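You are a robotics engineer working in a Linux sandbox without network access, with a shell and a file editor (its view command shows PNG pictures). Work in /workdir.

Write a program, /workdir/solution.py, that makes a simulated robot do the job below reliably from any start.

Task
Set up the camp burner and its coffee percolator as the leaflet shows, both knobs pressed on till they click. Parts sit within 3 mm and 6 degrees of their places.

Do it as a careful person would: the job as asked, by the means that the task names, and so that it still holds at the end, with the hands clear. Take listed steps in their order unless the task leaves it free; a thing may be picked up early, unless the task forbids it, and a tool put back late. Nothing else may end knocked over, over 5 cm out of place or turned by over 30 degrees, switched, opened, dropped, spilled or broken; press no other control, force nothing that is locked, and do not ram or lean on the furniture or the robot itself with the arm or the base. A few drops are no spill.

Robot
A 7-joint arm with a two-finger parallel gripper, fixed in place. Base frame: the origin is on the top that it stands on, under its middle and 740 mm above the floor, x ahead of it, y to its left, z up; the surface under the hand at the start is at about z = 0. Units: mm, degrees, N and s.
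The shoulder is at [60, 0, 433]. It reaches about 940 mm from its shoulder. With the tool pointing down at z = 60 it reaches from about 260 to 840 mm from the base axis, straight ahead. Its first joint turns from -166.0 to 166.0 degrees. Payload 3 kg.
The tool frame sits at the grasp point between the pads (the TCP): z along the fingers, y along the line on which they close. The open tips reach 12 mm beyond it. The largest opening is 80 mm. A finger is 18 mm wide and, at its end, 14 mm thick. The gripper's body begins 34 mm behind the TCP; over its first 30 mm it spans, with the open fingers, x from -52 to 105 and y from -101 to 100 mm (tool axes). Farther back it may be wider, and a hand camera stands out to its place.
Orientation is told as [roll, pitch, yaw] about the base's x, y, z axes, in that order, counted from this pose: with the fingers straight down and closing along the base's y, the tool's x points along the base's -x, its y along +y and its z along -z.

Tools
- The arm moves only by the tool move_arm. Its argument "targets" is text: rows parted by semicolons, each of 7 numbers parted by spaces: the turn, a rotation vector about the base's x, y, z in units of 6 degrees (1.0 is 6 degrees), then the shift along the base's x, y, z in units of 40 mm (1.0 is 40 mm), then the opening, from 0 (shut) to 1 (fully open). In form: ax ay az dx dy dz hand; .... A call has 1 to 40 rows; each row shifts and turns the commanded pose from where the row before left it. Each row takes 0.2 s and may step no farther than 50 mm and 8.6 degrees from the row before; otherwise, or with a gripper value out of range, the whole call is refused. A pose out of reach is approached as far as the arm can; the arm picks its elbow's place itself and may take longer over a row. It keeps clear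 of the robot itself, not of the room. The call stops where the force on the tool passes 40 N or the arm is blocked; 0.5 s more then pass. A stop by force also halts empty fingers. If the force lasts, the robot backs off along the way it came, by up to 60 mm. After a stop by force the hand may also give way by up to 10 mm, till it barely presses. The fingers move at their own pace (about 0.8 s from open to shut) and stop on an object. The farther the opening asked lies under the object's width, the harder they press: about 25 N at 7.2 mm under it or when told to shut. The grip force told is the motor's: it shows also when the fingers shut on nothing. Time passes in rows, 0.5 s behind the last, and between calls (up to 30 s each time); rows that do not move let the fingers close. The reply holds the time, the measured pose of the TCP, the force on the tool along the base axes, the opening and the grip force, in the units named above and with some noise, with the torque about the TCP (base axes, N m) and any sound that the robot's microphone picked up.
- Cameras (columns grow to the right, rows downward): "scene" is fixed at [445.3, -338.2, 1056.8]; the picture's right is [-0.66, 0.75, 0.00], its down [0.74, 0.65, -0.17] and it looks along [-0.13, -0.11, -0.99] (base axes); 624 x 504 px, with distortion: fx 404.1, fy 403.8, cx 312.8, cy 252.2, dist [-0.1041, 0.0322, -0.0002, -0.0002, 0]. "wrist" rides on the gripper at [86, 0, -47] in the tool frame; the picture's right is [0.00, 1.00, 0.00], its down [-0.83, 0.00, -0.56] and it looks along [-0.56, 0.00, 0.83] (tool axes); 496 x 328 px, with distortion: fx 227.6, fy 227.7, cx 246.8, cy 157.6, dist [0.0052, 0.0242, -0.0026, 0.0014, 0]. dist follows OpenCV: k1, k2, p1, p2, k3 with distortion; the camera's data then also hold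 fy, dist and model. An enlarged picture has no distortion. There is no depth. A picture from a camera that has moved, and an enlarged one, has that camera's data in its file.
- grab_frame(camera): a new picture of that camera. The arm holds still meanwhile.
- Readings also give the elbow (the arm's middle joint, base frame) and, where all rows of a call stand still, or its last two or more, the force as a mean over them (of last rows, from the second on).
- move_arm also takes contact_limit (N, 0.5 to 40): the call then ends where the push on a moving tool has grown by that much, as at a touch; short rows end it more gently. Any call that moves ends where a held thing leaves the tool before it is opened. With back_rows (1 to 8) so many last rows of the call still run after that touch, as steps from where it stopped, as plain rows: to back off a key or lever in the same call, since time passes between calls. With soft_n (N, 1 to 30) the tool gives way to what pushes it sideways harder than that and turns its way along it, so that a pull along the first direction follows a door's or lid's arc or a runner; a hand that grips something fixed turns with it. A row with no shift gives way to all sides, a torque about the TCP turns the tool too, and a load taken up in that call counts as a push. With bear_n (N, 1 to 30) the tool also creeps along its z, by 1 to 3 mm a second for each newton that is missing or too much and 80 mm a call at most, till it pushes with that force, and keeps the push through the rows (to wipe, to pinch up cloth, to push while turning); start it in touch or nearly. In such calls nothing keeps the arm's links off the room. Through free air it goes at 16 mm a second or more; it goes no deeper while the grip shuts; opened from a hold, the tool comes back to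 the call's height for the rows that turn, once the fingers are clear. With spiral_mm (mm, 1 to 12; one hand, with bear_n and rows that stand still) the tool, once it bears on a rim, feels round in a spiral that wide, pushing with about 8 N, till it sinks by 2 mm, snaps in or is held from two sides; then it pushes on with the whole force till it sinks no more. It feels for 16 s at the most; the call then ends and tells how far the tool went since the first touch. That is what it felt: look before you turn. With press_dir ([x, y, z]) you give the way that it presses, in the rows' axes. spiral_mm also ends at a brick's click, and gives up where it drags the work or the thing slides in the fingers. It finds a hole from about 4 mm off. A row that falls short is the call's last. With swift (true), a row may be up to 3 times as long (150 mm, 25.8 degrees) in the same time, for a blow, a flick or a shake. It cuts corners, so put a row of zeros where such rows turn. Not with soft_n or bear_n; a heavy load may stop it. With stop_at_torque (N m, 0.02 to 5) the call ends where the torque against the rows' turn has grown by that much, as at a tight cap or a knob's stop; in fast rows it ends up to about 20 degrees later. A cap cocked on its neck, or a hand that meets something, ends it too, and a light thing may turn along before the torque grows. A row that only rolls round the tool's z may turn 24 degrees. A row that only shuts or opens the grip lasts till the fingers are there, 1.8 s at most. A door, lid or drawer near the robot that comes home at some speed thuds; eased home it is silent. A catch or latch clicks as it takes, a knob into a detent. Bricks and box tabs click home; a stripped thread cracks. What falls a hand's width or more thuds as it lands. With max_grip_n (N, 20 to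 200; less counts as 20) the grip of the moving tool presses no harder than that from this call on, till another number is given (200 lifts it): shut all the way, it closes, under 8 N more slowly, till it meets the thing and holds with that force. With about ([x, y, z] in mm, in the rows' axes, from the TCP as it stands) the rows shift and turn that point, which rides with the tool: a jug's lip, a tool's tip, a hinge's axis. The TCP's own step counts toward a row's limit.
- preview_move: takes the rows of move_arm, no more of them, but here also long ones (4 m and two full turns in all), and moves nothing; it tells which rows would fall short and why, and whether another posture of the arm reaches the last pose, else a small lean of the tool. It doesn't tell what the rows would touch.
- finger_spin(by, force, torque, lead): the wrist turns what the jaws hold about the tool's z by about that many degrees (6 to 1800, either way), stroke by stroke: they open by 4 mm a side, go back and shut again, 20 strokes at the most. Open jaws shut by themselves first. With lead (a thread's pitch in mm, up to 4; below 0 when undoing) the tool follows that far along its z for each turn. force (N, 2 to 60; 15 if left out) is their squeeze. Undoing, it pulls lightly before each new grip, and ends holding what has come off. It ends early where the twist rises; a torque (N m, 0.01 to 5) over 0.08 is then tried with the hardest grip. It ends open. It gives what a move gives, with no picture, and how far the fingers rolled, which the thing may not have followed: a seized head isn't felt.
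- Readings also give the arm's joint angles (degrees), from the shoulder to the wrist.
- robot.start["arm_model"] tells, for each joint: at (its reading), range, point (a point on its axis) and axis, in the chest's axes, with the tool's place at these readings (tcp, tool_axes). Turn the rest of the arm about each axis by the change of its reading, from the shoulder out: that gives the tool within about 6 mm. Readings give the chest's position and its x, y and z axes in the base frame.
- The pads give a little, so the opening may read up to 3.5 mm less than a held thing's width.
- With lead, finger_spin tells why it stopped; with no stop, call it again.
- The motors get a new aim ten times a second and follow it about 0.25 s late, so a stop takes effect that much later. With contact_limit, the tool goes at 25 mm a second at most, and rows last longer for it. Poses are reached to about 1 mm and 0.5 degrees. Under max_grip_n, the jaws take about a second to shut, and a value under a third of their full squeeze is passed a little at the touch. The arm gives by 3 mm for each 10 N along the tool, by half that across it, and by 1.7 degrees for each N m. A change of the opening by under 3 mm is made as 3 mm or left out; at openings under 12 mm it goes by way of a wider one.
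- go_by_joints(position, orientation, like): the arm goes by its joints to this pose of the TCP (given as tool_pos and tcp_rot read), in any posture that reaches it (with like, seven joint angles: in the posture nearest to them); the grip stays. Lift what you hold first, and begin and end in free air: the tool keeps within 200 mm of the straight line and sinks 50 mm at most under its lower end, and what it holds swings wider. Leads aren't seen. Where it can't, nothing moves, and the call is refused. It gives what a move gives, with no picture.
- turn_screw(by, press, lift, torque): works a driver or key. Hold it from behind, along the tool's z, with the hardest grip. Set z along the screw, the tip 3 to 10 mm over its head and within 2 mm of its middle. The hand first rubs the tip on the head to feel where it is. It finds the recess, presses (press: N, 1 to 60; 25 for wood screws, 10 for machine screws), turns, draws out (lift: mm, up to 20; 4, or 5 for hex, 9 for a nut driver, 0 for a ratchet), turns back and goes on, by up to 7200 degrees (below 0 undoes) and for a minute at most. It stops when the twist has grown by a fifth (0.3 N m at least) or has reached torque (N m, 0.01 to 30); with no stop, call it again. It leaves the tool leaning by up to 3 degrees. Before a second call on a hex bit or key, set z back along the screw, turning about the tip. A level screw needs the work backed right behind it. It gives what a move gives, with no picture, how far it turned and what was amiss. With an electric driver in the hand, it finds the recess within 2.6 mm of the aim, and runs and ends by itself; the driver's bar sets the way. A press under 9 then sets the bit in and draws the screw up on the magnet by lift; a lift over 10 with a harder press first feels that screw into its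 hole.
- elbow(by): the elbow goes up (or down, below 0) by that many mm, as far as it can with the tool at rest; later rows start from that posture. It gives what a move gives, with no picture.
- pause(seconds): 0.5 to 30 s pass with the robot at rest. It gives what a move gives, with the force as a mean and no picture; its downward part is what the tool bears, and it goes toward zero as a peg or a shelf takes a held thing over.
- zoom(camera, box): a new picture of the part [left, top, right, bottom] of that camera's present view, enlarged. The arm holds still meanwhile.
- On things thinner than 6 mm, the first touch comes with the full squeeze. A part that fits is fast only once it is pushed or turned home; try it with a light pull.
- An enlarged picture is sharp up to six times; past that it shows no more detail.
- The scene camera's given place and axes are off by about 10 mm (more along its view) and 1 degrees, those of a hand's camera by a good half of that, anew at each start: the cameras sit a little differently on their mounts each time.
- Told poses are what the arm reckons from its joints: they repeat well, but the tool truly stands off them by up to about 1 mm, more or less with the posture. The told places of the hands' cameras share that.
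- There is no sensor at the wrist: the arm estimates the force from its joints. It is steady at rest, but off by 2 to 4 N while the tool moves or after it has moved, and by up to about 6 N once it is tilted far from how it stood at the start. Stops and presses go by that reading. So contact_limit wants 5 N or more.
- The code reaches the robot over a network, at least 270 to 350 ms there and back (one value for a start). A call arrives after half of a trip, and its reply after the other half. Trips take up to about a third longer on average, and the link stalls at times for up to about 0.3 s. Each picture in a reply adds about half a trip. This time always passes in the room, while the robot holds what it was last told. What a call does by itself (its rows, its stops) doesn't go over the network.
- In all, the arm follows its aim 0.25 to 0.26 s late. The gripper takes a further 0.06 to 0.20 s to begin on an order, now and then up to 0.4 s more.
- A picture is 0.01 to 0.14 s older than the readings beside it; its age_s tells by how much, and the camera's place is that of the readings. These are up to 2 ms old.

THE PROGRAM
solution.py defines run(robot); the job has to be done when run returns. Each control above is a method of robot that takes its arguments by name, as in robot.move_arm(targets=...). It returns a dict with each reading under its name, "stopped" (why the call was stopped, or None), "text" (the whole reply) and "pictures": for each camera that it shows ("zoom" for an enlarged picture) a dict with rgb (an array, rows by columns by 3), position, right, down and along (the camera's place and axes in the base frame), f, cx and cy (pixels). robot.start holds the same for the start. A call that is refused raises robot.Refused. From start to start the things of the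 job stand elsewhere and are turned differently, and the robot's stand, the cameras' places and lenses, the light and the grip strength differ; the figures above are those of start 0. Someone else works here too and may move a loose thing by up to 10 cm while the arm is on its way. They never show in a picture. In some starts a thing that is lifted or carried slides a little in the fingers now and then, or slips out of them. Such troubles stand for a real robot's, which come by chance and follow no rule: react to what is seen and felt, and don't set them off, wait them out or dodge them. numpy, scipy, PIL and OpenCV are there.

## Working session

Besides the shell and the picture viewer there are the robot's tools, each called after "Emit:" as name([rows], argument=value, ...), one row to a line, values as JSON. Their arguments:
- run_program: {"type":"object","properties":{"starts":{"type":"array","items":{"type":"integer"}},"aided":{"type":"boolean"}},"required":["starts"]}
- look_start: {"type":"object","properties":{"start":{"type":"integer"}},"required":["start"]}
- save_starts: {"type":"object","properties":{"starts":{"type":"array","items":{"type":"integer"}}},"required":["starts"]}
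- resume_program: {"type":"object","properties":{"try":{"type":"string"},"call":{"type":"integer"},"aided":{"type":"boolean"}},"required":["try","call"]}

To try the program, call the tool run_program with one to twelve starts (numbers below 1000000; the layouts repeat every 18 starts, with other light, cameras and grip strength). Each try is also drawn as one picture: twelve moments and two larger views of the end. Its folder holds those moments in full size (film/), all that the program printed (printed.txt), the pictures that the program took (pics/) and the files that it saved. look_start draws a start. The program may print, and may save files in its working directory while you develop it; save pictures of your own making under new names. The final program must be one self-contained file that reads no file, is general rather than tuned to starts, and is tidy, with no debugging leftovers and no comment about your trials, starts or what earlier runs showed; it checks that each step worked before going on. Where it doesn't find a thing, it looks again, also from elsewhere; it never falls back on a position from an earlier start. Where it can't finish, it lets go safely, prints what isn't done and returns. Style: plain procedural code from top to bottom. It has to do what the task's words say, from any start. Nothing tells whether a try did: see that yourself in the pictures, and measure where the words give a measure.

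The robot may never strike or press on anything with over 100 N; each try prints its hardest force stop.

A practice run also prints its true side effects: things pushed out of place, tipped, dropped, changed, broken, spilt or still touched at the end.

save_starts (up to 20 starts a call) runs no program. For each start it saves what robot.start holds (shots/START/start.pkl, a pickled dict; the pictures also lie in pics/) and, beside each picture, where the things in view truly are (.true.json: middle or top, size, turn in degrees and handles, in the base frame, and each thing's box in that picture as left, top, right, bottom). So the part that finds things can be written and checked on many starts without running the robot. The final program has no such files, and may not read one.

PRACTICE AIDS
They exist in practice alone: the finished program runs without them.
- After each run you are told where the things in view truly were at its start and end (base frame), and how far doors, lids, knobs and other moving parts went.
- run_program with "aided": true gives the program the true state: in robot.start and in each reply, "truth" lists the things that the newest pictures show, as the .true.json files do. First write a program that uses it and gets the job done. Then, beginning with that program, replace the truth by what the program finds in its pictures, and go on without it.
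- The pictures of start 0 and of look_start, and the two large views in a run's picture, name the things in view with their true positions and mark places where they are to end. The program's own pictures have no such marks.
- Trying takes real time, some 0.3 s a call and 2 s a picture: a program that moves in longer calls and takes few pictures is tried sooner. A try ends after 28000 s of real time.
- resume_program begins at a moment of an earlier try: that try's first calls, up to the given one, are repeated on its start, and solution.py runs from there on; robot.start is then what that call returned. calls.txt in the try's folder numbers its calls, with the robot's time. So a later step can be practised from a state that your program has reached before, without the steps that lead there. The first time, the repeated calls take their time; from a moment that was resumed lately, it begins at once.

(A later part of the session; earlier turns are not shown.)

```bash
cd /workdir && ls && wc -l src/* && cat src/c_arm.py
```

```text
build.py
dev
lg
mont.py
pics
resume.py
runs
shots
solution.py
src
start0
tmp
tools_sum.py
   95 src/a_geometry.py
  210 src/b_models.py
  290 src/c_arm.py
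  431 src/d_vision.py
  254 src/e_find.py
  716 src/f_job.py
 1996 total


# ---------------------------------------------------------------- the arm's reach and room

# Boxes round the hand in the tool's axes: x from, x to, half width, z from, z to.
HAND = [(-21, 21, 101, -110, -34), (-52, -20, 15, -84, -45), (20, 113, 14, -110, -60), (80, 105, 14, -60, -48),
        (-35, 35, 88, -152, -110), (-46, 46, 46, -260, -110)]
# Boxes round a finger: half its breadth, its thickness from the pad outward, z from, z to.
FINGER = [(9, 14.5, -5.5, 12), (10, 18.5, -10, -5.5), (10, 20.5, -14, -10), (10.5, 22.5, -18, -14),
          (10.5, 24.5, -34, -18)]
BOARD = 8.0
ROOMY = 30.0


def read_arm(start):
    model, chest = start['arm_model'], np.array(start['chest position'])
    S.rest, S.limits = np.radians(model['at']), np.radians(model['range'])
    S.pivots, S.axes = np.array(model['point']) + chest, unit(np.array(model['axis']))
    S.rest_tool = shift(*(model['tcp'] + chest))
    S.rest_tool[:3, :3] = Rotation.from_matrix(np.array(model['tool_axes']).T).as_matrix()
    S.base = S.pivots[0] * [1, 1, 0]
    S.things, S.table = {'stand': shift(*S.base), 'robot': shift(*S.base)}, None


def forward(joints):
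    """Tool poses, joint places and joint axes for rows of joint angles."""
    reached = np.tile(np.eye(4), (len(joints), 1, 1))
    link = reached.copy()
    places, axes = [], []
    for angles, pivot, axis in zip((joints - S.rest).T, S.pivots, S.axes):
        places.append(reached[:, :3, :3] @ pivot + reached[:, :3, 3])
        axes.append(reached[:, :3, :3] @ axis)
        link[:, :3, :3] = Rotation.from_rotvec(np.outer(angles, axis)).as_matrix()
        link[:, :3, 3] = pivot - link[:, :3, :3] @ pivot
        reached = reached @ link
    return reached @ S.rest_tool, np.stack(places, 1), np.stack(axes, 1)


def solve(tools, joints=None):
    """Joint angles for tool poses, elbow up or near the given ones, and by how many mm they miss."""
    low, high = S.limits[:, 0] + 0.05, S.limits[:, 1] - 0.05
    low[3] = 0.66
    if joints is None:
        joints = np.tile([0, 0.5, 0, 2.1, 0, 0.55, 0], (len(tools), 1))
        joints[:, 0] = np.arctan2(tools[:, 1, 3] - S.base[1], tools[:, 0, 3] - S.base[0])
        middle = S.limits[6].mean()
        spin = joints[:, 0] - np.arctan2(-tools[:, 0, 1], tools[:, 1, 1])
        joints[:, 6] = (spin - middle + np.pi) % (2 * np.pi) - np.pi + middle
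    joints = np.clip(np.broadcast_to(joints, (len(tools), 7)), low, high)
    ease = np.array([1, 1, 0.5, 1, 0.6, 1, 1])
    for _ in range(30):
        reached, places, axes = forward(joints)
        error = difference(reached, tools) * np.repeat([1 / 300, np.pi / 180], 3)
        effect = np.concatenate([np.cross(axes, reached[:, None, :3, 3] - places) / 300, axes], 2) * ease[:, None]
        effort = np.linalg.solve(effect.transpose(0, 2, 1) @ effect + 1e-3 * np.eye(6), error[:, :, None])
        step = (effect @ effort)[:, :, 0] * ease
        joints = np.clip(joints + step / np.maximum(1, np.abs(step).max(1, keepdims=True) / 0.3), low, high)
    return joints, 300 * np.linalg.norm(error, axis=1)


def strain(joints):
    """A cost for postures near the joints' limits or with a swung elbow."""
    spare = np.degrees(np.minimum(joints - S.limits[:, 0], S.limits[:, 1] - joints))
    spare[:, 3] = np.minimum(spare[:, 3], np.degrees(joints[:, 3]) - 36)
    return (np.clip(1 - spare / [15, 15, 15, 12, 15, 12, 25], 0, 1) ** 2).sum(1) * 3 + joints[:, 2] ** 2


def points_on(names):
    return np.vstack([skin_of(name, S.things[name]) for name in names])


def obstacles(without=()):
    """Points on everything that is known to stand in the room."""
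    return points_on(name for name in S.things if name not in without)


def hand_room(tools, width, points):
    """The gap between the hand at each pose and the points."""
    boxes = [(x0, x1, -half, half, z0, z1) for x0, x1, half, z0, z1 in HAND]
    boxes += [(-half, half, width / 2, width / 2 + thick, z0, z1) for half, thick, z0, z1 in FINGER]
    room = np.full(len(tools), ROOMY)
    points = points.astype(np.float32)
    for index, tool in enumerate(tools.astype(np.float32)):
        x, y, z = tool[:3, :3].T @ (points - tool[:3, 3]).T
        near = (x > -52 - ROOMY) & (x < 113 + ROOMY) & (np.abs(y) < 101 + ROOMY) & (z < 12 + ROOMY) & (z > -290)
        if near.any():
            own = np.stack([x[near], np.abs(y[near]), z[near]])
            limits = np.array(boxes, np.float32).reshape(-1, 3, 2, 1)
            outside = np.maximum(np.maximum(limits[:, :, 0] - own, own - limits[:, :, 1]), 0)
            room[index] = min(ROOMY, np.sqrt((outside ** 2).sum(1).min()))
    return room


def hand_corners(tools):
    corners = np.vstack([lattice((x0, x1), (-half, half), (z0, z1)) for x0, x1, half, z0, z1 in HAND])
    return corners @ tools[:, :3, :3].transpose(0, 2, 1) + tools[:, None, :3, 3]


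def wall_room(points):
    """The gap between points and the walls that may stand behind and beside the table, once its lie is known."""
    if S.table is None:
        return np.full(points.shape[:-1], np.inf)
    own = apply(np.linalg.inv(S.table), points)
    return np.minimum(650 - np.abs(own[..., 0]), 410 - own[..., 1])


def floor_room(tools, wood=None):
    """The gap between the hand's body and the boards, which lie anywhere unless points of their wood are given."""
    corners = hand_corners(tools)
    over_wood = wood is None or cKDTree(wood[:, :2]).query(corners[..., :2])[0] < 25
    return (corners[..., 2] - BOARD * over_wood).min(1)


def tip_height(tools, width):
    tips = lattice((-9, 9), np.array([-1, 1]) * (width / 2 + 14.5), [12])
    return (tools[:, 2, :3] @ tips.T).min(1) + tools[:, 2, 3]


def arm_room(joints):
    """The gap between the forearm and the boards or the things that stand high."""
    points = obstacles(['robot', S.held])
    points = points[points[:, 2] > 95]
    _, places, axes = forward(joints)
    elbow, wrist, across = places[:, 3], places[:, 5], axes[:, 5]
    back = axes[:, 4] * np.sign((axes[:, 4] * (elbow - wrist)).sum(1, keepdims=True))
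    balls = [wrist + length * back for length in range(0, 381, 38)] + [elbow]
    balls += [wrist + length * back + side * across for length in (0, 45, 90, 135) for side in (-72, -36, 36, 72)]
    balls = np.stack(balls, 1)
    return np.minimum(cKDTree(points).query(balls)[0], balls[..., 2] - BOARD).min(1) - 60


def load_room(tools, points):
    """The gap between the held part and the points or the boards."""
    skin = SKINS[kind(S.held)]
    tree, size = cKDTree(skin), np.linalg.norm(skin, axis=1).max() + ROOMY
    room = []
    for pose in tools @ S.grip:
        near = apply(np.linalg.inv(pose), points[np.linalg.norm(points - pose[:3, 3], axis=1) < size])
        gap = max(tree.query(near, distance_upper_bound=ROOMY)[0].min(initial=ROOMY) - 3, 0)
        room.append(min(gap, apply(pose, skin)[:, 2].min() - BOARD))
    return np.array(room)


def free_room(tools, joints):
    """The least gap round the arm, the hand and what it holds, in free air."""
    points = obstacles([S.held])
    gaps = [hand_room(tools, S.width, points), floor_room(tools), arm_room(joints), tools[:, 2, 3] - 15 - BOARD,
            wall_room(hand_corners(tools)).min(1)]
    return np.min(gaps + ([load_room(tools, points)] if S.held else []), 0)


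# ---------------------------------------------------------------- moving

def take_readings(reply):
    S.tool = shift(*reply['tool_pos'])
    S.tool[:3, :3] = Rotation.from_euler('xyz', reply['tcp_rot'], degrees=True).as_matrix() @ DOWN[:3, :3]
    S.joints, S.width = np.radians(reply['joint angles']), reply['gripper_width']
    S.force = np.array(reply['ft_force'])  #dev
    S.clicked = S.clicked or 'snap' in reply['text'] or 'click' in reply['text']
    if reply['stopped'] or np.abs(difference(S.tool, S.aim)).max() > 10:
        S.aim = S.tool
    return not reply['stopped']


def as_rows(poses):
    steps = difference(np.array([S.aim, *poses[:-1]]), np.array(poses))
    return ';'.join(' '.join(f'{value:.5f}' for value in (*step[3:] / 6, *step[:3] / 40, S.opening / 80))
                    for step in steps)


def follow(poses, **options):
    """Runs one row to each pose; False if the arm was stopped or fell short."""
    for first in range(0, len(poses), 40):
        part = poses[first:first + 40]
        rows = as_rows(part)
        S.aim = part[-1]
        if not take_readings(S.robot.move_arm(targets=rows, **options)) or S.aim is S.tool:
            return False
    return True


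def line(start, end, pace):
    step = difference(start, end)
    count = int(max(np.linalg.norm(step[:3]), np.linalg.norm(step[3:]) * 4) / pace) + 1
    return [moved(start, step * (index + 1) / count) for index in range(count)]


def glide(goal, pace=8.0):
    """A short straight move, and a moment for the arm to come to rest."""
    return follow(line(S.aim, goal, pace) + [goal] * 2)


def feel(goal, limit=6.0, pace=3.0):
    """A slow straight move that ends at a touch; False if it touched."""
    return follow(line(S.aim, goal, pace), contact_limit=limit)


def rise(height):
    return glide(shift(z=height) @ S.aim, 6)


def set_opening(width):
    S.opening = float(np.clip(width, 0, 80))
    return follow([S.aim])


def way_out(tool, joints):
    """The tool pose, at the given one or a little to a side, from which the way up is the most roomy."""
    scores, aside = [], np.vstack([np.zeros(3), circle(25, 0, 18), circle(50, 0, 30)])
    stages = (0, 0), (0.3, 0), (0.6, 0), (1, 0), (1, 30), (1, 60), (1, 100), (1, 140)
    for step in aside:
        way = np.array([shift(*step * share + [0, 0, height]) @ tool for share, height in stages])
        reached, miss = solve(way, joints)
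        room = np.minimum(free_room(way, reached), 20)
        scores.append(room.mean() + 3 * room[1:].min() - np.linalg.norm(step) / 20 - miss[3])
    return shift(*aside[np.argmax(scores)]) @ tool


def routes(goal):
    """Joint paths to a tool pose: the direct one, then over ever higher points, at last with steps to the side."""
    ends = np.array([S.tool, goal])
    start, ((end,), (miss,)) = S.joints, solve(goal[None])
    if miss > 0.5:
        return
    yield [start, end]
    for aside in (False, True):
        feet = np.array([way_out(S.tool, start), way_out(goal, end)]) if aside else ends
        outward = feet[:, :3, 3] * [1, 1, 0] - S.base
        for level in np.arange(ends[:, 2, 3].min() + 25, ends[:, 2, 3].max() + 300, 30):
            for pull in (0, 0.35, 0.8):
                tops = feet.copy()
                tops[:, 2, 3] = np.maximum(tops[:, 2, 3], level)
                tops[:, :3, 3] += pull * (unit(outward) * 470 - outward)
                up, down = (solve(np.array([foot, *line(foot, top, 50)]), joints)[0]
                            for foot, top, joints in zip(feet, tops, (start, end)))
                yield [start, *up, *down[::-1], end]


def plan_route(goal):
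    """The lowest route that keeps its distance from everything, as poses one row apart; else None."""
    best, best_lack = None, 12.0
    for corners in routes(goal):
        joints = np.vstack([np.linspace(a, b, int(np.abs(b - a).max() / 0.02) + 2)
                            for a, b in zip(corners, corners[1:])])
        tools = forward(joints)[0]
        steps = difference(tools[:-1], tools[1:])
        lengths = np.maximum(np.linalg.norm(steps[:, :3], axis=1), 3 * np.linalg.norm(steps[:, 3:], axis=1))
        gone = np.cumsum([0, *lengths])
        marks = np.linspace(0, gone[-1], int(gone[-1] / 10) + 2)
        joints = np.stack([np.interp(marks, gone, column) for column in joints.T], 1)
        tools = forward(joints)[0]
        room = free_room(tools, joints)
        wanted = np.minimum(10 if S.tight else 20, np.minimum(room[0] + 0.15 * marks, room[-1] + 0.15 * marks[::-1]))
        lack = np.max(np.where(wanted - room > np.maximum(0.5 * wanted, 2.5), 99, wanted - room))
        if lack < best_lack - 1:
            best, best_lack = (tools, room), lack
        if lack < 1:
            break
    if best is None:
        return None
    tools, room = best
    offsets = np.linspace(difference(tools[0], S.aim), difference(tools[-1], goal), len(tools))
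    tools = [moved(tool, offset) for tool, offset in zip(tools, offsets)]
    poses, index = [], 0
    while index < len(tools) - 1:
        in_the_open = 1 < index < len(tools) - 4 and room[index:index + 4].min() > 18
        index += 2 if in_the_open else 1
        poses.append(tools[index])
    return poses + [goal] * 2


def arm_clear(goal):
    """Whether the arm stays clear at a tool pose in the posture that it has picked, planned or not."""
    room = arm_room(solve(goal[None], S.joints)[0])[0]
    note('  arm room %.0f' % room) if room < 6 else 0  #dev
    return room > -2


def travel(goal):
    """Takes the hand through free air to a tool pose; False if it didn't get there."""
    for _ in range(2):
        poses = plan_route(goal)
        note('travel', goal[:3, 3].round(), poses and len(poses))  #dev
        if poses is None or not (follow(poses[:-7]) and arm_clear(goal) and follow(poses[-7:])):
            return False
        miss = difference(S.tool, goal)
        if np.abs(miss).max() < 2:
            return True
        S.aim = S.tool
    return False
```

```bash
cd /workdir && cat src/f_job.py | head -380
```

```text
# ---------------------------------------------------------------- taking a part

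# Where a part is held: its width there, then the heights of the pads' middle, of the lowest place for the
# fingertips and of the top of what they press on.
HOLDS = {'gas knob': (28, 10, 1.5, 14), 'burner head': (48, 24, 14, 26), 'burner cap': (50, 11.5, 1.5, 13.7),
         'support': (4, 42, 20, 54), 'pot': (3.5, 111, 90, 120), 'pump stem': (7, 111, 90, 120),
         'basket': (14, 34, 10, 36), 'spreader plate': (17, 12, 3.7, 12), 'lid': (26, 20, 11, 22),
         'lid knob': (35, 9, 1.5, 15), 'knobbed lid': (35, 19, 11.5, 25)}
# Where a part that has fallen over is held: its width there, between which heights, and the places along its axis
# from the middle of that stretch and across it.
MIDWAY, ON_THE_WALL, ON_THE_SKIRT = [(0, 0)], [(0, 41.7), (0, -41.7)], [(0, 37.3), (0, -37.3)]
SIDE_HOLDS = {'gas knob': (28, 0, 14, MIDWAY), 'burner head': (48, 16, 26, MIDWAY), 'burner cap': (50, 6, 13.7, MIDWAY),
              'support': (16, 11, 30, [(0, 0), (5, 0)]), 'pot': (3.5, 100, 120, ON_THE_WALL),
              'pump stem': (7, 28, 100, [(20, 0), (-22, 0)]), 'basket': (70, 0, 38, MIDWAY),
              'spreader plate': (70, 0, 2.5, MIDWAY), 'lid': (3.4, 0, 6, ON_THE_SKIRT),
              'lid knob': (35, 0, 15, MIDWAY), 'knobbed lid': (3.4, 0, 6, ON_THE_SKIRT)}
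# Where a part goes, in the leaflet's order: what takes it, its pose on that, and how high over that pose it
# is clear of everything and begins to be guided.
SEATS = {'gas knob': ('burner', VALVE @ shift(z=26), 10, 10),
         'burner head': ('burner', shift(z=35), 13, 13),
         'burner cap': ('burner head', shift(z=20), 6, 6),
         **{f'support {index + 1}': ('burner', slot @ shift(z=34), 14, 14) for index, slot in enumerate(SLOTS)},
         'pot': ('burner', shift(z=78), 10, 0),
         'pump stem': ('pot', shift(z=4), 116, 6),
         'basket': ('pump stem', shift(z=65), 55, 55),
         'spreader plate': ('basket', shift(z=38), 17, 17),
         'lid': ('pot', shift(z=114), 10, 10),
         'lid knob': ('lid', shift(z=10), 12, 12)}
STEPS = list(SEATS)
SEATS['knobbed lid'] = SEATS['lid']
KNOBS = {'gas knob': 16, 'lid knob': 26}
# Ways to hold a part: the hand's pitch, then how far the pads stay back from its axis or, if it has fallen, the yaw.
STYLES = [(0, 0), (10, 0), (20, 0), (30, 0), (38, 0), (46, 0), (-10, 0), (-20, 0), (38, 6), (47, 7)]
SIDE_STYLES = [(pitch, yaw) for pitch in (-23, -12, 0, 15, 30, 40, 48) for yaw in (0, 180)]
NOTHING = np.zeros((0, 3))
# How far a thing that stands on its seat may be off: mm along, then degrees about the base's axes.
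ON_THE_LEVEL = [2, 2, 0.3, 0.1, 0.1, 2]


def fallen(name):
    """Whether a part has fallen over; one in the hand counts as it lay."""
    return tilt(S.things[name]) > 26


def for_the_rack(name):
    """Whether a part is a fallen support, which is dropped into the rack first, to be taken from above again."""
    return name in HOLDERS and fallen(name)


def seating(name):
    return ('rack', shift(z=7), 8, 8) if for_the_rack(name) else SEATS[name]


def seat_of(name):
    base, pose, _, _ = seating(name)
    return S.things[base] @ pose


def spins(name):
    """The poses on its seat that are as good as one another for a part; in the rack, any empty holder will do."""
    if for_the_rack(name):
        return np.array([holder @ turn(z=yaw) @ turn(x=lean) for owner, holder in HOLDERS.items() if owner <= name
                         for yaw in (0, 180) for lean in (-4.5, 4.5)])
    return np.array([turn(z=yaw) for yaw in range(0, 360, 360 if kind(name) in KEYED else 15)])


def width_of(name):
    """How wide a part is where it is held; a support on its edge is held by its faces as ever."""
    by_the_sides = fallen(name) and not (name in HOLDERS and abs(S.things[name][2, 0]) > 0.5)
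    return (SIDE_HOLDS if by_the_sides else HOLDS)[kind(name)][0]


def gap_for(name):
    """How far the jaws are opened round a part."""
    spare = 6 if for_the_rack(name) else 8 if name == 'basket' or S.tight else 13
    return min(width_of(name) + spare, 80)


def way_off(name, tools):
    """The direction in which the hand at each pose draws off a part."""
    return -tools[..., :3, 2] if fallen(name) else np.broadcast_to(S.things[name][:3, 2], tools.shape[:-2] + (3,))


def top_holds(name, pitch, back):
    """Tool poses that hold a standing part in one of the styles, and points along what the pads are to press on."""
    _, middle, lowest, top = HOLDS[kind(name)]
    height = max(middle, lowest + 8.8 * np.cos(np.radians(pitch)) + 9 * abs(np.sin(np.radians(pitch))))
    hand = shift(x=back) @ DOWN @ turn(y=pitch) @ shift(z=-3.2)
    if name == 'pot':
        holds = [turn(z=angle + side) @ shift(y=41.7, z=height) @ turn(x=2) @ turn(z=yaw) @ hand
                 for angle in range(-45, 46, 15) for side in (0, 180) for yaw in (0, 180)]
    else:
        holds = [shift(z=height) @ turn(z=yaw) @ hand
                 for yaw in range(0, 360, 180 if kind(name) in KEYED else 5 if S.tight else 15)]
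    return S.things[name] @ holds, apply(S.things[name], lattice([0], [0], np.arange(top - 0.25, 0, -0.5)))


def side_holds(name, pitch, yaw):
    """The like for a fallen part: the jaws close level and square to its axis, the hand turned either way."""
    pose, (_, low, high, spots) = S.things[name], SIDE_HOLDS[kind(name)]
    axis = apply(pose, lattice([0], [0], np.arange(low + 0.25, high, 0.5)))
    yaw += np.degrees(np.arctan2(pose[1, 2], pose[0, 2]))
    tools = [shift(*axis.mean(0) + along * pose[:3, 2]) @ turn(z=yaw + more) @ shift(y=side) @ DOWN @ turn(y=pitch)
             for more in range(0, 360, 15 if tilt(pose) > 168 else 360) for along, side in spots]
    return tools @ shift(z=-3.2), axis + [0, 0, 1.2]


def wood_near(view, name):
    """Points of the boards' top round a part."""
    (x, y, _), steps = middle_of(name, S.things[name]), np.arange(-90, 91, 2)
    points = lattice(steps + x, steps + y, [BOARD])
    wooden = sample(view, painted(view, 'board') & ~covered(view), points).reshape(len(steps), -1)
    return points[cv2.morphologyEx(wooden.astype(np.uint8), cv2.MORPH_OPEN, np.ones((3, 3))).ravel() > 0]


def raised_clear(name, tools, axis, skin, wood):
    """Tool poses raised until the fingers clear a part and the ground, and how many mm of the axis the pads span."""
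    up, width = np.array([0, 0, 1]) if fallen(name) else S.things[name][:3, 2], gap_for(name)
    raises = np.full(len(tools), 99.0)
    for height in np.arange(0, 14, 0.5) if fallen(name) else np.arange(10.0):
        left = np.flatnonzero(raises > height)
        raised = shifted(tools[left], height * up)
        lowest = tip_height(raised, width)
        clear = (lowest > 1) & (hand_room(raised, width, skin) > 1)
        low = clear & (lowest < BOARD + 1)
        clear[low] = hand_room(raised[low], width, wood) > 1
        raises[left[clear]] = height
    tools = shifted(tools, np.outer(raises, up))
    x, _, z = np.array([apply(np.linalg.inv(tool), axis) for tool in tools]).T
    return tools, 0.5 * ((np.abs(x) < 9) & (z > -5.5) & (z < 12)).sum(0)


def work_costs(tools, way_up, width, near, far, wood=None):
    """The cost of coming along a straight way to each tool pose; the near points may come closer than the far."""
    way_up, costs = np.broadcast_to(way_up, (len(tools), 3)), np.full(len(tools), np.inf)
    upper, upper_miss = solve(shifted(tools, way_up))
    joints, miss = solve(tools, upper)
    floor = floor_room(tools, wood)
    able = np.flatnonzero((miss < 0.5) & (upper_miss < 0.5) & (floor > 6))
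    if len(able):
        way = [shifted(tools[able], way_up[able] * share)
               for share in np.linspace(0, 1, int(np.linalg.norm(way_up[0]) / 25) + 2)]
        far = far[cKDTree(tools[able, :3, 3]).query(far)[0] < 330]
        close = hand_room(way[0], width, near)
        room = np.min([hand_room(poses, width, far) for poses in way]
                      + [floor[able], arm_room(joints[able]), (4 * close + 4) * (close > (0 if S.held else 0.5))], 0)
        costs[able] = np.where(room > (2.5 if S.tight or S.held else 6),
                               strain(joints[able]) + strain(upper[able]) + 25 / np.maximum(room, 1), np.inf)
    return costs


def landings(name, grip, place):
    """Poses in which to let go of a fallen part over a place, and costs for how it leans and drops from them."""
    poses = on_the_ground(name, np.array([DOWN @ turn(y=pitch) @ grip for pitch in range(-70, 86, 5)]))
    poses = shifted(poses, [place[2, 3] * np.eye(3)[2] - middle_of(name, pose) * [1, 1, 0] for pose in poses])
    tools = poses @ np.linalg.inv(grip)
    drops = np.maximum(7 - floor_room(tools), place[2, 3] + 1 - tip_height(tools, gap_for(name))).clip(0)
    costs = tilt(poses) / 25 + drops / 15 + 6 * sum(tilt(poses) > limit for limit in RESTS[kind(name)].values())
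    best = [index for index in np.argsort(costs) if drops[index] < 60][:6]
    goals = [shift(*place[:2, 3], drops[index]) @ turn(z=yaw) @ poses[index]
             for index in best for yaw in range(0, 360, 20)]
    return np.array(goals), np.repeat(costs[best], 18)


def relayings(name, places):
    """Poses in which a fallen part could lie at the places as it does now, and costs for taking it from there."""
    pose = S.things[name]
    away = shift(*-middle_of(name, pose)[:2], -skin_of(name, pose)[:, 2].min())
    changes = np.array([place @ turn(z=yaw) @ away for place in places for yaw in range(0, 360, 30)])
    tools = changes @ side_holds(name, 48, 0)[0][0]
    tools[:, 2, 3] = np.maximum(tools[:, 2, 3], BOARD + 17)
    return changes @ pose, 15 + work_costs(tools, 35 * way_off(name, tools), gap_for(name), NOTHING, obstacles([name]))


def best_placing(name, grip, places, ignored=()):
    """The cost and the pose of the best way to set a part, which sits so in the hand, on one of the places."""
    base, _, clear, _ = seating(name)
    on_the_seat = places[0][2, 3] > BOARD + 3
    if fallen(name) and not on_the_seat:
        ways = [relayings(name, places)] + [landings(name, grip, place) for place in places if name not in HOLDERS]
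        goals, costs = map(np.concatenate, zip(*ways))
    else:
        goals, costs = np.vstack([place @ spins(name) for place in places]), 0
    near = {*S.built, base} if on_the_seat else S.built
    tools, around = goals @ np.linalg.inv(grip), (gap_for(name), points_on(near), obstacles([name, *near, *ignored]))
    costs = costs + work_costs(tools, (0, 0, clear + 30 if on_the_seat else 35), *around)
    if fallen(name):
        able = np.flatnonzero(np.isfinite(costs))
        costs[able] += 0.1 * work_costs(tools[able], 40 * way_off(name, tools[able]), *around) if len(able) else 0
    return costs.min(), goals[costs.argmin()]


def plan_holds(name, places, wood, ignored=()):
    """The holds that let the arm both take a part and set it down on one of the places, the best first."""
    pose, options = S.things[name], []
    fine_skin = apply(pose, surface(SHAPES[kind(name)], 2.5))
    for style in SIDE_STYLES if fallen(name) else STYLES:
        tools, axis = (side_holds if fallen(name) else top_holds)(name, *style)
        tools, spans = raised_clear(name, tools, axis, fine_skin, wood)
        costs = work_costs(tools, 35 * way_off(name, tools), gap_for(name), skin_of(name, pose),
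                           obstacles([name, *ignored]), wood if fallen(name) else None)
        costs += np.where(spans > (2 if fallen(name) else 4), 0.3 * np.maximum(10 - spans, 0), np.inf)
        if not fallen(name):
            costs += (style[0] / (22 if style[0] > 0 else 12)) ** 2 + style[1] / 5
        costs += 0.1 * np.linalg.norm(solve(tools)[0] - S.joints, axis=1)
        placing = None
        for index in np.flatnonzero(np.isfinite(costs)):
            hold = np.linalg.inv(pose) @ tools[index]
            if placing is None or kind(name) in KEYED or fallen(name) and tilt(pose) < 168:
                placing = best_placing(name, np.linalg.inv(hold), places, ignored)
            options.append(SimpleNamespace(cost=costs[index] + placing[0], key=(*style, int(index)), hold=hold,
                                           goal=placing[1]))
    return sorted((option for option in options if np.isfinite(option.cost)), key=lambda option: option.cost)


def holding():
    """Whether the jaws are as far apart as the held part is wide."""
    width = width_of(S.held)
    return max(1.5, width - 4) < S.width < width + 3


def in_reach(goal):
    return arm_clear(goal) and 'fall short' not in S.robot.preview_move(targets=as_rows([goal]))['text']


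def approach(goals, limit=7.0):
    """Moves gently through poses, each time allowing for what the arm stands off its aim; False at a touch."""
    return all(arm_clear(goal) and feel(moved(goal, difference(S.tool, S.aim)), limit, 4) for goal in goals)


def let_go(name, pose):
    """Opens the jaws, draws the hand off a part and notes where that is now."""
    S.held = None
    set_opening(gap_for(name))
    if fallen(name):
        glide(S.aim @ shift(z=-40), 4)
    rise(45)
    S.things[name] = pose


def short_of(name, hold, gap):
    """The tool pose so many mm before a hold."""
    tool = S.things[name] @ hold
    return shift(*gap * way_off(name, tool)) @ tool


def grasp(name, hold):
    """Goes down to a part, shuts the jaws on it and lifts it; False if it isn't in the hand then."""
    pose = S.things[name]
    if name == 'support 1' and distance(S.things['rack'] @ HOLDERS[name], pose) < 5:
        S.things['rack'] = shift(*difference(S.things['rack'] @ HOLDERS[name], pose)[:2]) @ S.things['rack']
    glide(short_of(name, hold, 30))
    if not approach([short_of(name, hold, 16), shift(z=-3 if for_the_rack(name) else 0) @ pose @ hold], 6):
        rise(0.7)
    slack = difference(np.eye(4), np.linalg.inv(S.tool) @ pose @ hold)
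    note('down', slack.round(1))  #dev
    if np.abs(slack).max() >= 3:
        let_go(name, pose)
        return False
    set_opening(0)
    S.held, S.grip = name, moved(np.eye(4), slack * [1, 0, 1, 0, 1, 0]) @ np.linalg.inv(hold)
    note('shut', S.width)  #dev
    if holding() and rise(35) and holding():
        note('lifted', S.width)  #dev
        return True
    note('GRASP FAILED', S.width)  #dev
    let_go(name, pose)
    lose(name, pose)
    return False


def take(name, places, wood):
    """Picks a part up so that it can be set down on one of the places; False if that failed."""
    refused = set()
    for _ in range(8):
        options = [option for option in plan_holds(name, places, wood) if option.key not in refused]
        if not options:
            return False
        best, pose = options[0], S.things[name]
        note('hold', name, 'cost %.1f' % best.cost, best.key, 'of', len(options), 'lean %.0f' % tilt(best.goal) * int(fallen(name)))  #dev
        S.opening = gap_for(name)
        if not travel(short_of(name, best.hold, 35)) or not in_reach(pose @ best.hold):
            refused.add(best.key)
        elif not look_again(name):
            rise(60)
            return False
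        elif np.abs(difference(pose, S.things[name])).max() < 4:
            return grasp(name, best.hold)
    return False


# ---------------------------------------------------------------- putting a part aside

def free_spots(view, name, busy):
    """Level places near a part where it would keep out of the way of the hand at the busy poses."""
    pose, radius, steps = S.things[name], RADII[kind(name)], np.arange(-300, 301, 15)
    places = lattice(steps + pose[0, 3], steps + pose[1, 3], [0])
    places = places[S.tabletop.find_simplex(places[:, :2]) >= 0]
    under = places[:, None] + np.vstack([circle(radius + 8, 4, 8), circle(radius / 2, 4, 8)])
    seen = sample(view, ~covered(view), under)
    wood = (sample(view, painted(view, 'board'), under) & seen).sum(1) / np.maximum(seen.sum(1), 1)
    places[:, 2] = BOARD * wood.round()
    level = (seen.mean(1) > 0.4) & (np.abs(wood - 0.5) > 0.47) & inside(view, project(view, under)[0]).all(1)
    others, leaflet, spots = cKDTree(obstacles([name])), cKDTree(points_on(['leaflet'])), []
    for place in places[level]:
        spot = shift(*place) @ turn(z=heading(pose))
        skin = skin_of(name, spot)[::3]
        gap, reach = others.query(skin)[0].min(), np.linalg.norm(place - S.base)
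        if gap > 14 and others.query(place + [0, 0, 15])[0] > radius and hand_room(busy, 60, skin).min(initial=99) > 20:
            away = min(np.linalg.norm(place - S.middle), 230) + min(leaflet.query(place)[0], 130)
            spots.append((abs(reach - 500) / 150 + 60 / min(gap, 60) - away / 40, spot))
    chosen = []
    for _, spot in sorted(spots, key=lambda entry: entry[0]):
        if len(chosen) < (12 if fallen(name) else 6) and all(distance(spot, other) > 40 for other in chosen):
            chosen.append(spot)
    return chosen


def put_down(places):
    """Sets the held part down by touch on the best of the places, or where it lay; False if it is still in the hand.

    A part that lay on its side is let go as nearly upright as may be, and one that has slipped out is noted as lost.
    """
    name, was_fallen = S.held, fallen(S.held)
    cost, goal = best_placing(name, S.grip, places)
    if np.isinf(cost):
        goal = shift(z=4) @ S.things[name]
    tool = goal @ np.linalg.inv(S.grip)
    note('put down', name, goal[:3, 3].round(), cost, 'lean %.0f low %.0f' % (tilt(goal), skin_of(name, goal)[:, 2].min()))  #dev
    if holding() and travel(shift(z=35) @ tool) and holding():
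        depth = min(11, floor_room(tool[None])[0] - 3) if was_fallen else 11
        approach([shift(z=18) @ tool, shift(z=-depth) @ tool])
        let_go(name, S.tool @ S.grip)
        if was_fallen:
            lose(name, shift(*middle_of(name, goal)[:2], BOARD))
    elif not holding():
        note('LOST', name)  #dev
        S.held, below = None, middle_of(name, S.tool @ S.grip)[:2]
        over_its_seat = np.linalg.norm(below - seat_of(name)[:2, 3]) < 30 if SEATS[name][0] in S.built else False
        lose(name, seat_of(name) if over_its_seat else shift(*below, BOARD))
    return not S.held


def set_aside(name, busy, waiting):
    """Moves a part to a free spot for the sake of the waiting ones; False if that couldn't be done."""
    places = fetch(name, busy, waiting)
    return places is not None and put_down(places) and inspect(name) is not None


def make_room(name, places, wood, busy, waiting):
    """Moves what keeps the hand from taking a part to the places, or else the part itself; False if nothing helps."""
    loose = [other for other in STEPS
             if other in S.things and other not in (name, *waiting, *S.built, *HOLDERS)]
    for ignored in [[other] for other in loose] + [loose] if loose and len(waiting) < 3 else []:
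        for option in plan_holds(name, places, wood, ignored)[:1]:
            hand = np.array([S.things[name], option.goal]) @ option.hold
            blocker = min(ignored, key=lambda other: hand_room(hand, 60, skin_of(other, S.things[other])).min())
            note('blocker', blocker)  #dev
            if set_aside(blocker, [*busy, *hand], [*waiting, name]) or not {name, *loose} <= set(S.things):
                return True
            if S.held:
                return False
    return not waiting and (name not in HOLDERS or fallen(name)) and set_aside(name, [], [name])


def is_low(skin):
    return np.ptp(skin[:, 2]) < 20


def push_starts(skin, middle, way, wood):
    """Stacks of tool poses with the shut fingertips behind a part or, to drag a low one, just over its top."""
    ground, top = skin[:, 2].min(), skin[skin[:, 2].argmax()]
    hands = np.array([turn(z=yaw) @ DOWN @ turn(y=pitch) @ shift(x=9 * np.sign(pitch), z=-12)
                      for yaw in range(0, 360, 20) for pitch in (-15, 0, 15, 30)])
    if is_low(skin):
        face = skin[skin[:, 2] > top[2] - 2].mean(0)
        for ahead in (0, 10):
            starts = shifted(hands, np.append(face[:2], top[2] + 2) + ahead * way)
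```

```bash
cd /workdir && cat src/f_job.py | tail -n +381
```

```text
            yield starts[hand_room(starts, 0, wood) > 1]
        return
    for spot in (np.append(middle[:2], ground + 3), np.append(top[:2], (ground + top[2]) / 2 - 3)):
        swath = skin[np.abs(np.cross(way, skin - spot)[:, 2]) < 18]
        starts = shifted(hands, spot + way * (((swath - spot) @ way).min() - 19))
        if hand_room(np.concatenate([starts, shifted(starts, 50 * way)]), 0, wood).min() < 2:
            starts[:, 2, 3] += max(BOARD + 3 - spot[2], 0)
        yield starts[hand_room(starts, 0, skin) > 1.5]


def pushes(name, wood):
    """Ways to move a part toward open ground with the shut fingertips, as cost, first tool pose and direction."""
    skin, middle, far = skin_of(name, S.things[name]), middle_of(name, S.things[name]), obstacles([name])
    around = cKDTree(far)
    in_the_way = cKDTree(np.vstack([far, wood - [0, 0, 4]])) if skin[:, 2].min() < 5 else around
    for way in circle(1, 0, 0.26):
        gaps = [min(in_the_way.query(skin[::2] + length * way)[0].min(), 35) for length in (0, 10, 20, 30, 40)]
        end = middle + 40 * way
        if min(gaps[1:]) < min(gaps[0] - 1, 8) or S.tabletop.find_simplex(end[:2]) < 0:
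            continue
        gain = gaps[-1] + min(around.query(end + [0, 0, 60])[0], 110) - abs(np.linalg.norm(end - S.base) - 500) / 4
        for starts in push_starts(skin, middle, way, wood):
            costs = (180 - tilt(starts)) / 60 + sum(9 * (distance(starts, tried) < 7) for tried in S.pushed)
            for length in (0, 50, 25):
                able = np.isfinite(costs)
                if able.any():
                    costs[able] += work_costs(shifted(starts[able], length * way), (0, 0, 50), 0, NOTHING, far) / 3
            if np.isfinite(costs).any():
                yield costs.min() - gain / 4, starts[costs.argmin()], way


def push_free(name, wood):
    """Pushes or drags a part that can't be held where it lies; False if there is no way to."""
    S.opening, low = 0.0, is_low(skin_of(name, S.things[name]))
    for _, start, way in sorted(pushes(name, wood), key=lambda entry: entry[0])[:3]:
        note('PUSH', name, way.round(1), start[:3, 3].round(), low)  #dev
        if travel(shift(z=50) @ start):
            S.pushed.append(start)
            touched = not approach([shift(z=20) @ start, shift(z=-8 * low) @ start], 6)
            if low and touched and distance(S.tool, start) < 6:
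                glide(shift(z=-2) @ S.aim)
                feel(shift(*40 * way) @ S.aim, 14)
            elif not touched:
                feel(shift(*50 * way) @ start)
                glide(shift(*-8 * way) @ S.aim, 3)
            rise(60)
            lose(name, shift(*40 * way) @ S.things[name])
            return True
    return False


def fetch(name, busy=(), waiting=()):
    """Picks a part up for its seat or, if others wait for that, for a free spot; returns those places or None."""
    for _ in range(11):
        view = inspect(name)
        if view is None:
            break
        places = free_spots(view, name, np.reshape(busy, (-1, 4, 4))) if waiting else [seat_of(name)]
        if not places:
            break
        wood = wood_near(view, name)
        if plan_holds(name, places, wood):
            if take(name, places, wood):
                return places
        elif not make_room(name, places, wood, busy, waiting):
            if S.held or waiting or S.tight and not (name in S.things and push_free(name, wood)):
                break
            S.tight = True
    return None


# ---------------------------------------------------------------- seating a part

def measure_held():
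    """Updates how the part sits in the hand, which is as before unless a picture shows that it has slid.

    A support held by its faces shows only its edge, so a slide of it has to be felt instead.
    """
    name = S.held
    view = close_up(skin_of(name, S.tool @ S.grip), 12)
    axes = view.tool[:3, :3][:, [0, 2, 1]]
    found, quality, _ = fit([view], name, view.tool @ S.grip, [0.5, 0.5, 0.5, 0.5, 0.5, 0.7], 1.5, axes)
    starts = [view.tool @ turn(y=angle) @ S.grip for angle in (0, -3, 3, -6, 6, -10, 10, -15, 15)]
    slid, slid_quality, _ = match([view], name, starts, 8, [2, 3, 0.7, 1, 1, 4], axes)
    note('in hand', name, 'q %.2f %.2f' % (quality, slid_quality), *(difference(S.grip, np.linalg.inv(view.tool) @ pose).round(1) for pose in (found, slid)), error(name, view.tool @ S.grip))  #dev
    lead = 0.02 if for_the_rack(name) else np.inf if name in HOLDERS else 0.12
    if slid_quality > max(0.55, quality + lead):
        found, quality = slid, slid_quality
    if name == 'pot':
        found, quality, _ = match_handle([view], found, [1, 1, 0.5, 0.5, 0.5, 2])
    if quality > 0.35:
        S.grip = np.linalg.inv(view.tool) @ found


def carry_along(name, pose):
    """Gives a thing of the assembly a new pose, and moves those that came after it too."""
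    change = pose @ np.linalg.inv(S.things[name])
    for other in S.built[S.built.index(name):]:
        S.things[other] = change @ S.things[other]


def measure_base(name):
    """Corrects the assembly's pose by the thing that takes a part, or by one below; False if none shows."""
    while name in SEATS:
        name = SEATS[name][0]
        view = close_up(skin_of(name, S.things[name]), 8)
        for reach, least in ((3, 0.45), (10, 0.55)):
            pose, quality, _ = match([view], name, [S.things[name]], reach, [1.5, 1.5, 0.5, 0.2, 0.2, 1])
            note('target', name, 'q %.2f' % quality, difference(S.things[name], pose).round(1))  #dev
            if quality > least:
                carry_along(name, pose)
                return True
    return False


def seat(name):
    """Brings the held part home on its seat and lets go; False if it didn't go home.

    The arm gives outward at each touch and drags the pot along, so that is set down a little inward.
    """
    base, _, clear, guided = seating(name)
    inward = shift(*unit(S.base - S.middle) * (1.2 if name == 'pot' else 0))
    in_a_slot = name in HOLDERS and base == 'burner'
    nudges = circle(1.2, 0, 9)[::2]
    if name in HOLDERS:
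        nudges = lattice([2.5, -2.5, 5, -5], [0], [0]) if in_a_slot else lattice([0], [1.5, -1.5, 3, -3], [0])
    for nudge in [np.zeros(3), np.zeros(3), *nudges]:
        cost, goal = best_placing(name, S.grip, [seat_of(name)])
        spin = np.linalg.inv(seat_of(name)) @ goal

        def over(height):
            return inward @ seat_of(name) @ shift(*nudge) @ spin @ shift(z=height) @ np.linalg.inv(S.grip)

        if np.isinf(cost) or not travel(over(clear + 30)) or not holding():
            return False
        measure_held()
        if base != 'rack' and not measure_base(name):
            found = find_burner(S.middle)
            if found is None:
                return False
            carry_along('burner', found[1])
            continue
        if np.abs(difference(S.aim, over(clear + 30))).max() > 25:
            continue
        glide(over(clear + 22))
        S.clicked = False
        if approach([over(guided + 12), over(guided + 3)]):
            note('entry', difference(over(guided + 3), S.tool).round(1))  #dev
            approach([over(-2.5)])
        left = difference(over(0), S.tool)
        note('sunk', left.round(1), S.force, S.width, S.clicked)  #dev
        if not holding():
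            return False
        if left[2] < (max(2, guided - 6.5) if guided else clear / 2):
            let_go(name, inward @ seat_of(name) @ spin)
            if base == 'rack':
                S.things[name] = shift(z=-7) @ upright(S.things[name])
            else:
                S.built.append(name)
            return True
        if in_a_slot and 1.5 < left[2] - guided < 15:
            S.grip = S.grip @ shift(z=guided - left[2])
        glide(over(clear + 30), 5)
    return False


def press(name):
    """Presses a knob with the shut fingertips, ever harder, until it clicks; False if it didn't."""
    top = S.things[name] @ shift(z=KNOBS[name])
    pitches = np.repeat([0, 10, 20], 24)
    tools = np.array([top @ turn(z=15 * index) @ DOWN @ turn(y=pitch) @ shift(z=-12)
                      for index, pitch in enumerate(pitches)])
    costs = work_costs(shift(z=1) @ tools, np.array([0, 0, 30.0]), 0, NOTHING, obstacles(S.built))
    tool = tools[np.argmin(costs + pitches / 4 + np.linalg.norm(difference(S.tool, tools), axis=1) / 60)]
    S.opening = 0.0
    if travel(shift(z=25) @ tool) and approach([shift(z=9) @ tool]):
        for force in (12, 20, 29, 38):
            if not S.clicked:
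                approach([shift(z=-20) @ tool], force)
                note('pressed', force, difference(tool, S.tool).round(1), S.force, S.clicked)  #dev
                glide(shift(z=4) @ tool, 3)
    rise(40)
    return S.clicked


def side_views(names, slope):
    """Enlarged views of things of the assembly, slanting down from three sides."""
    points = points_on(names)
    for angle in (90, 210, 330):
        if look_at(points.mean(0), 270, (S.things['burner'] @ turn(z=angle))[:3, :3] @ (1, 0, -slope)):
            yield close_up(points, 10)


def measure_pot():
    """Measures the burner and the pot on it from the sides; False if they don't show."""
    set_opening(80)
    names, steps = ('burner', 'pot'), []
    views = list(side_views(names, 1))
    if not views:
        return False
    pot = match(views, 'pot', [S.things['pot']], 12, ON_THE_LEVEL)[0]
    poses = S.things['burner'], match_handle(views, pot, ON_THE_LEVEL)[0]
    for view in views:
        fits = [match([view], name, [pose], 3, ON_THE_LEVEL) for name, pose in zip(names, poses)]
        note('side', 'q %.2f %.2f' % (fits[0][1], fits[1][1]), difference(fits[1][0], fits[0][0] @ shift(z=78)).round(1))  #dev
        if min(quality for _, quality, _ in fits) > 0.58:
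            steps.append([difference(pose, found) for pose, (found, _, _) in zip(poses, fits)])
    for name, pose, step in zip(names, poses, np.mean(steps, 0)) if steps else []:
        carry_along(name, moved(pose, step))
    return bool(steps)


def pot_miss():
    """How far the pot is off its place, in mm or in twos of degrees."""
    step = difference(S.things['pot'], seat_of('pot'))
    note('POT OFF', step.round(1), error('pot', S.things['pot']), error('burner', S.things['burner']))  #dev
    return max(np.hypot(*step[:2]), abs(step[5]) / 2)


def shows_in_place(name):
    """Whether a part shows where it is thought to be, from here or else from the sides."""
    pose = S.things[name]
    for view in chain([close_up(skin_of(name, pose), 12)], side_views([name], 2.5)):
        _, quality, _ = match([view], name, [pose], 1 if name in HOLDERS else 3, [1, 1, 0.5, 0.5, 0.5, 1])
        found = match([view], name, [pose], 1 if name in HOLDERS else 3, [1, 1, 0.5, 0.5, 0.5, 1])[0]  #dev
        note('check', name, 'q %.2f 0' % quality, difference(pose, found).round(1), error(name, found))  #dev
        if quality > 0.45:
            return True
    return False


def sits_right(name):
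    """Whether a part that was let go is on its seat, which may have moved with the pot; if not, it is noted as lost."""
    if name == 'pot' and measure_pot():
        in_place = pot_miss() < 5
    else:
        in_place = shows_in_place(name) or 'pot' in S.built[:-1] and measure_pot() and shows_in_place(name)
    if not in_place:
        S.built.remove(name)
        lose(name, S.things[name])
    return in_place


def install(name):
    """Takes one part from where it lies to its seat; False if that failed."""
    S.tight = False
    for _ in range(5):
        if fetch(name) is None:
            return False
        origin = S.things[name]
        if fallen(name):
            origin = shift(*middle_of(name, origin)[:2], min(skin_of(name, origin)[:, 2].min(), BOARD))
        if not seat(name):
            if not put_down([origin]):
                return False
        elif name in S.built and sits_right(name):
            if name not in KNOBS or S.clicked:
                return True
            if not press(name):
                S.built.remove(name)
            elif sits_right(name):
                return True
    return False


def shift_pot(change):
    """Takes the pot by the top of its handle and lifts it over a little, watching how far it goes."""
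    pot, pitches = S.things['pot'], np.array([-10, -20, -30])
    tools = np.array([pot @ shift(x=64, z=104) @ turn(x=180) @ turn(y=pitch) @ shift(z=-3.2) for pitch in pitches])
    costs = work_costs(tools, np.array([0, 0, 50.0]), 22, points_on(S.built), obstacles(S.built)) - pitches / 8
    tool, S.opening = tools[costs.argmin()], 22.0
    note('handle', costs.round(1))  #dev
    if not np.isfinite(costs.min()) or not travel(shift(z=50) @ tool):
        return
    if approach([shift(z=20) @ tool, tool]):
        seen, quality, _ = match([close_up(skin_of('pot', pot), 10)], 'pot', [pot], 3, ON_THE_LEVEL)
        note('before %.2f' % quality, difference(pot, seen).round(1))  #dev
        approach([seen @ np.linalg.inv(pot) @ tool])
        goal, aim = change @ seen, change @ S.aim
        set_opening(12)
        set_opening(0)
        for _ in range(3):
            for pose in (shift(z=4) @ S.aim, shift(z=4) @ aim, aim):
                glide(pose, 2)
            seen, now_quality, _ = match([close_up(skin_of('pot', goal), 10)], 'pot', [goal], 3, ON_THE_LEVEL)
            note('drawing %.2f' % now_quality, difference(seen, goal).round(1), S.force)  #dev
            if min(quality, now_quality) < 0.45 or distance(seen, goal) < 0.6:
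                break
            aim = shift(*difference(seen, goal)[:2]) @ aim
        carry_along('pot', change @ pot)
        set_opening(22)
    rise(50)


def centre_pot():
    """Brings the pot, which the later steps may have dragged, back to its place; False if it isn't seen there."""
    for leeway in (1.4, 1.5, 1.8, 2.2, 2.6):
        miss = pot_miss() if measure_pot() else np.inf
        if not leeway < miss < 15:
            return miss <= leeway
        shift_pot(seat_of('pot') @ np.linalg.inv(S.things['pot']))
    return False


def finish_off():
    """Sees to it that the pot ends in the middle of the burner, with its lid on; False if it doesn't."""
    S.things['knobbed lid'] = S.things.pop('lid')
    del S.things['lid knob']
    S.built[-2:] = ['knobbed lid']
    for _ in range(3):
        centred = centre_pot()
        if sits_right('knobbed lid'):
            return centred
        if not install('knobbed lid'):
            break
    return False


def run(robot):
    robot = Spy(robot)  #dev
    start_up(robot)
    if not get_bearings():
        print("Not done: the burner and its leaflet weren't found.")
        return
    search()
    S.tabletop = Delaunay([pose[:2, 3] for name, pose in S.things.items() if name not in ('stand', 'robot')]
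                          + list(apply(S.things['leaflet'], [(-200, 0, 0), (200, 0, 0)])[:, :2]))
    if not all(install(name) for name in STEPS):
        print('Not done:', ', '.join(name for name in STEPS if name not in S.built))
    elif not finish_off():
        print("Not done: the pot isn't seen in the middle of the burner with its lid on.")
    if S.held:
        feel(shift(z=-S.aim[2, 3]) @ S.aim)
        let_go(S.held, S.tool @ S.grip)
    rise(60)
    finish()  #dev
```

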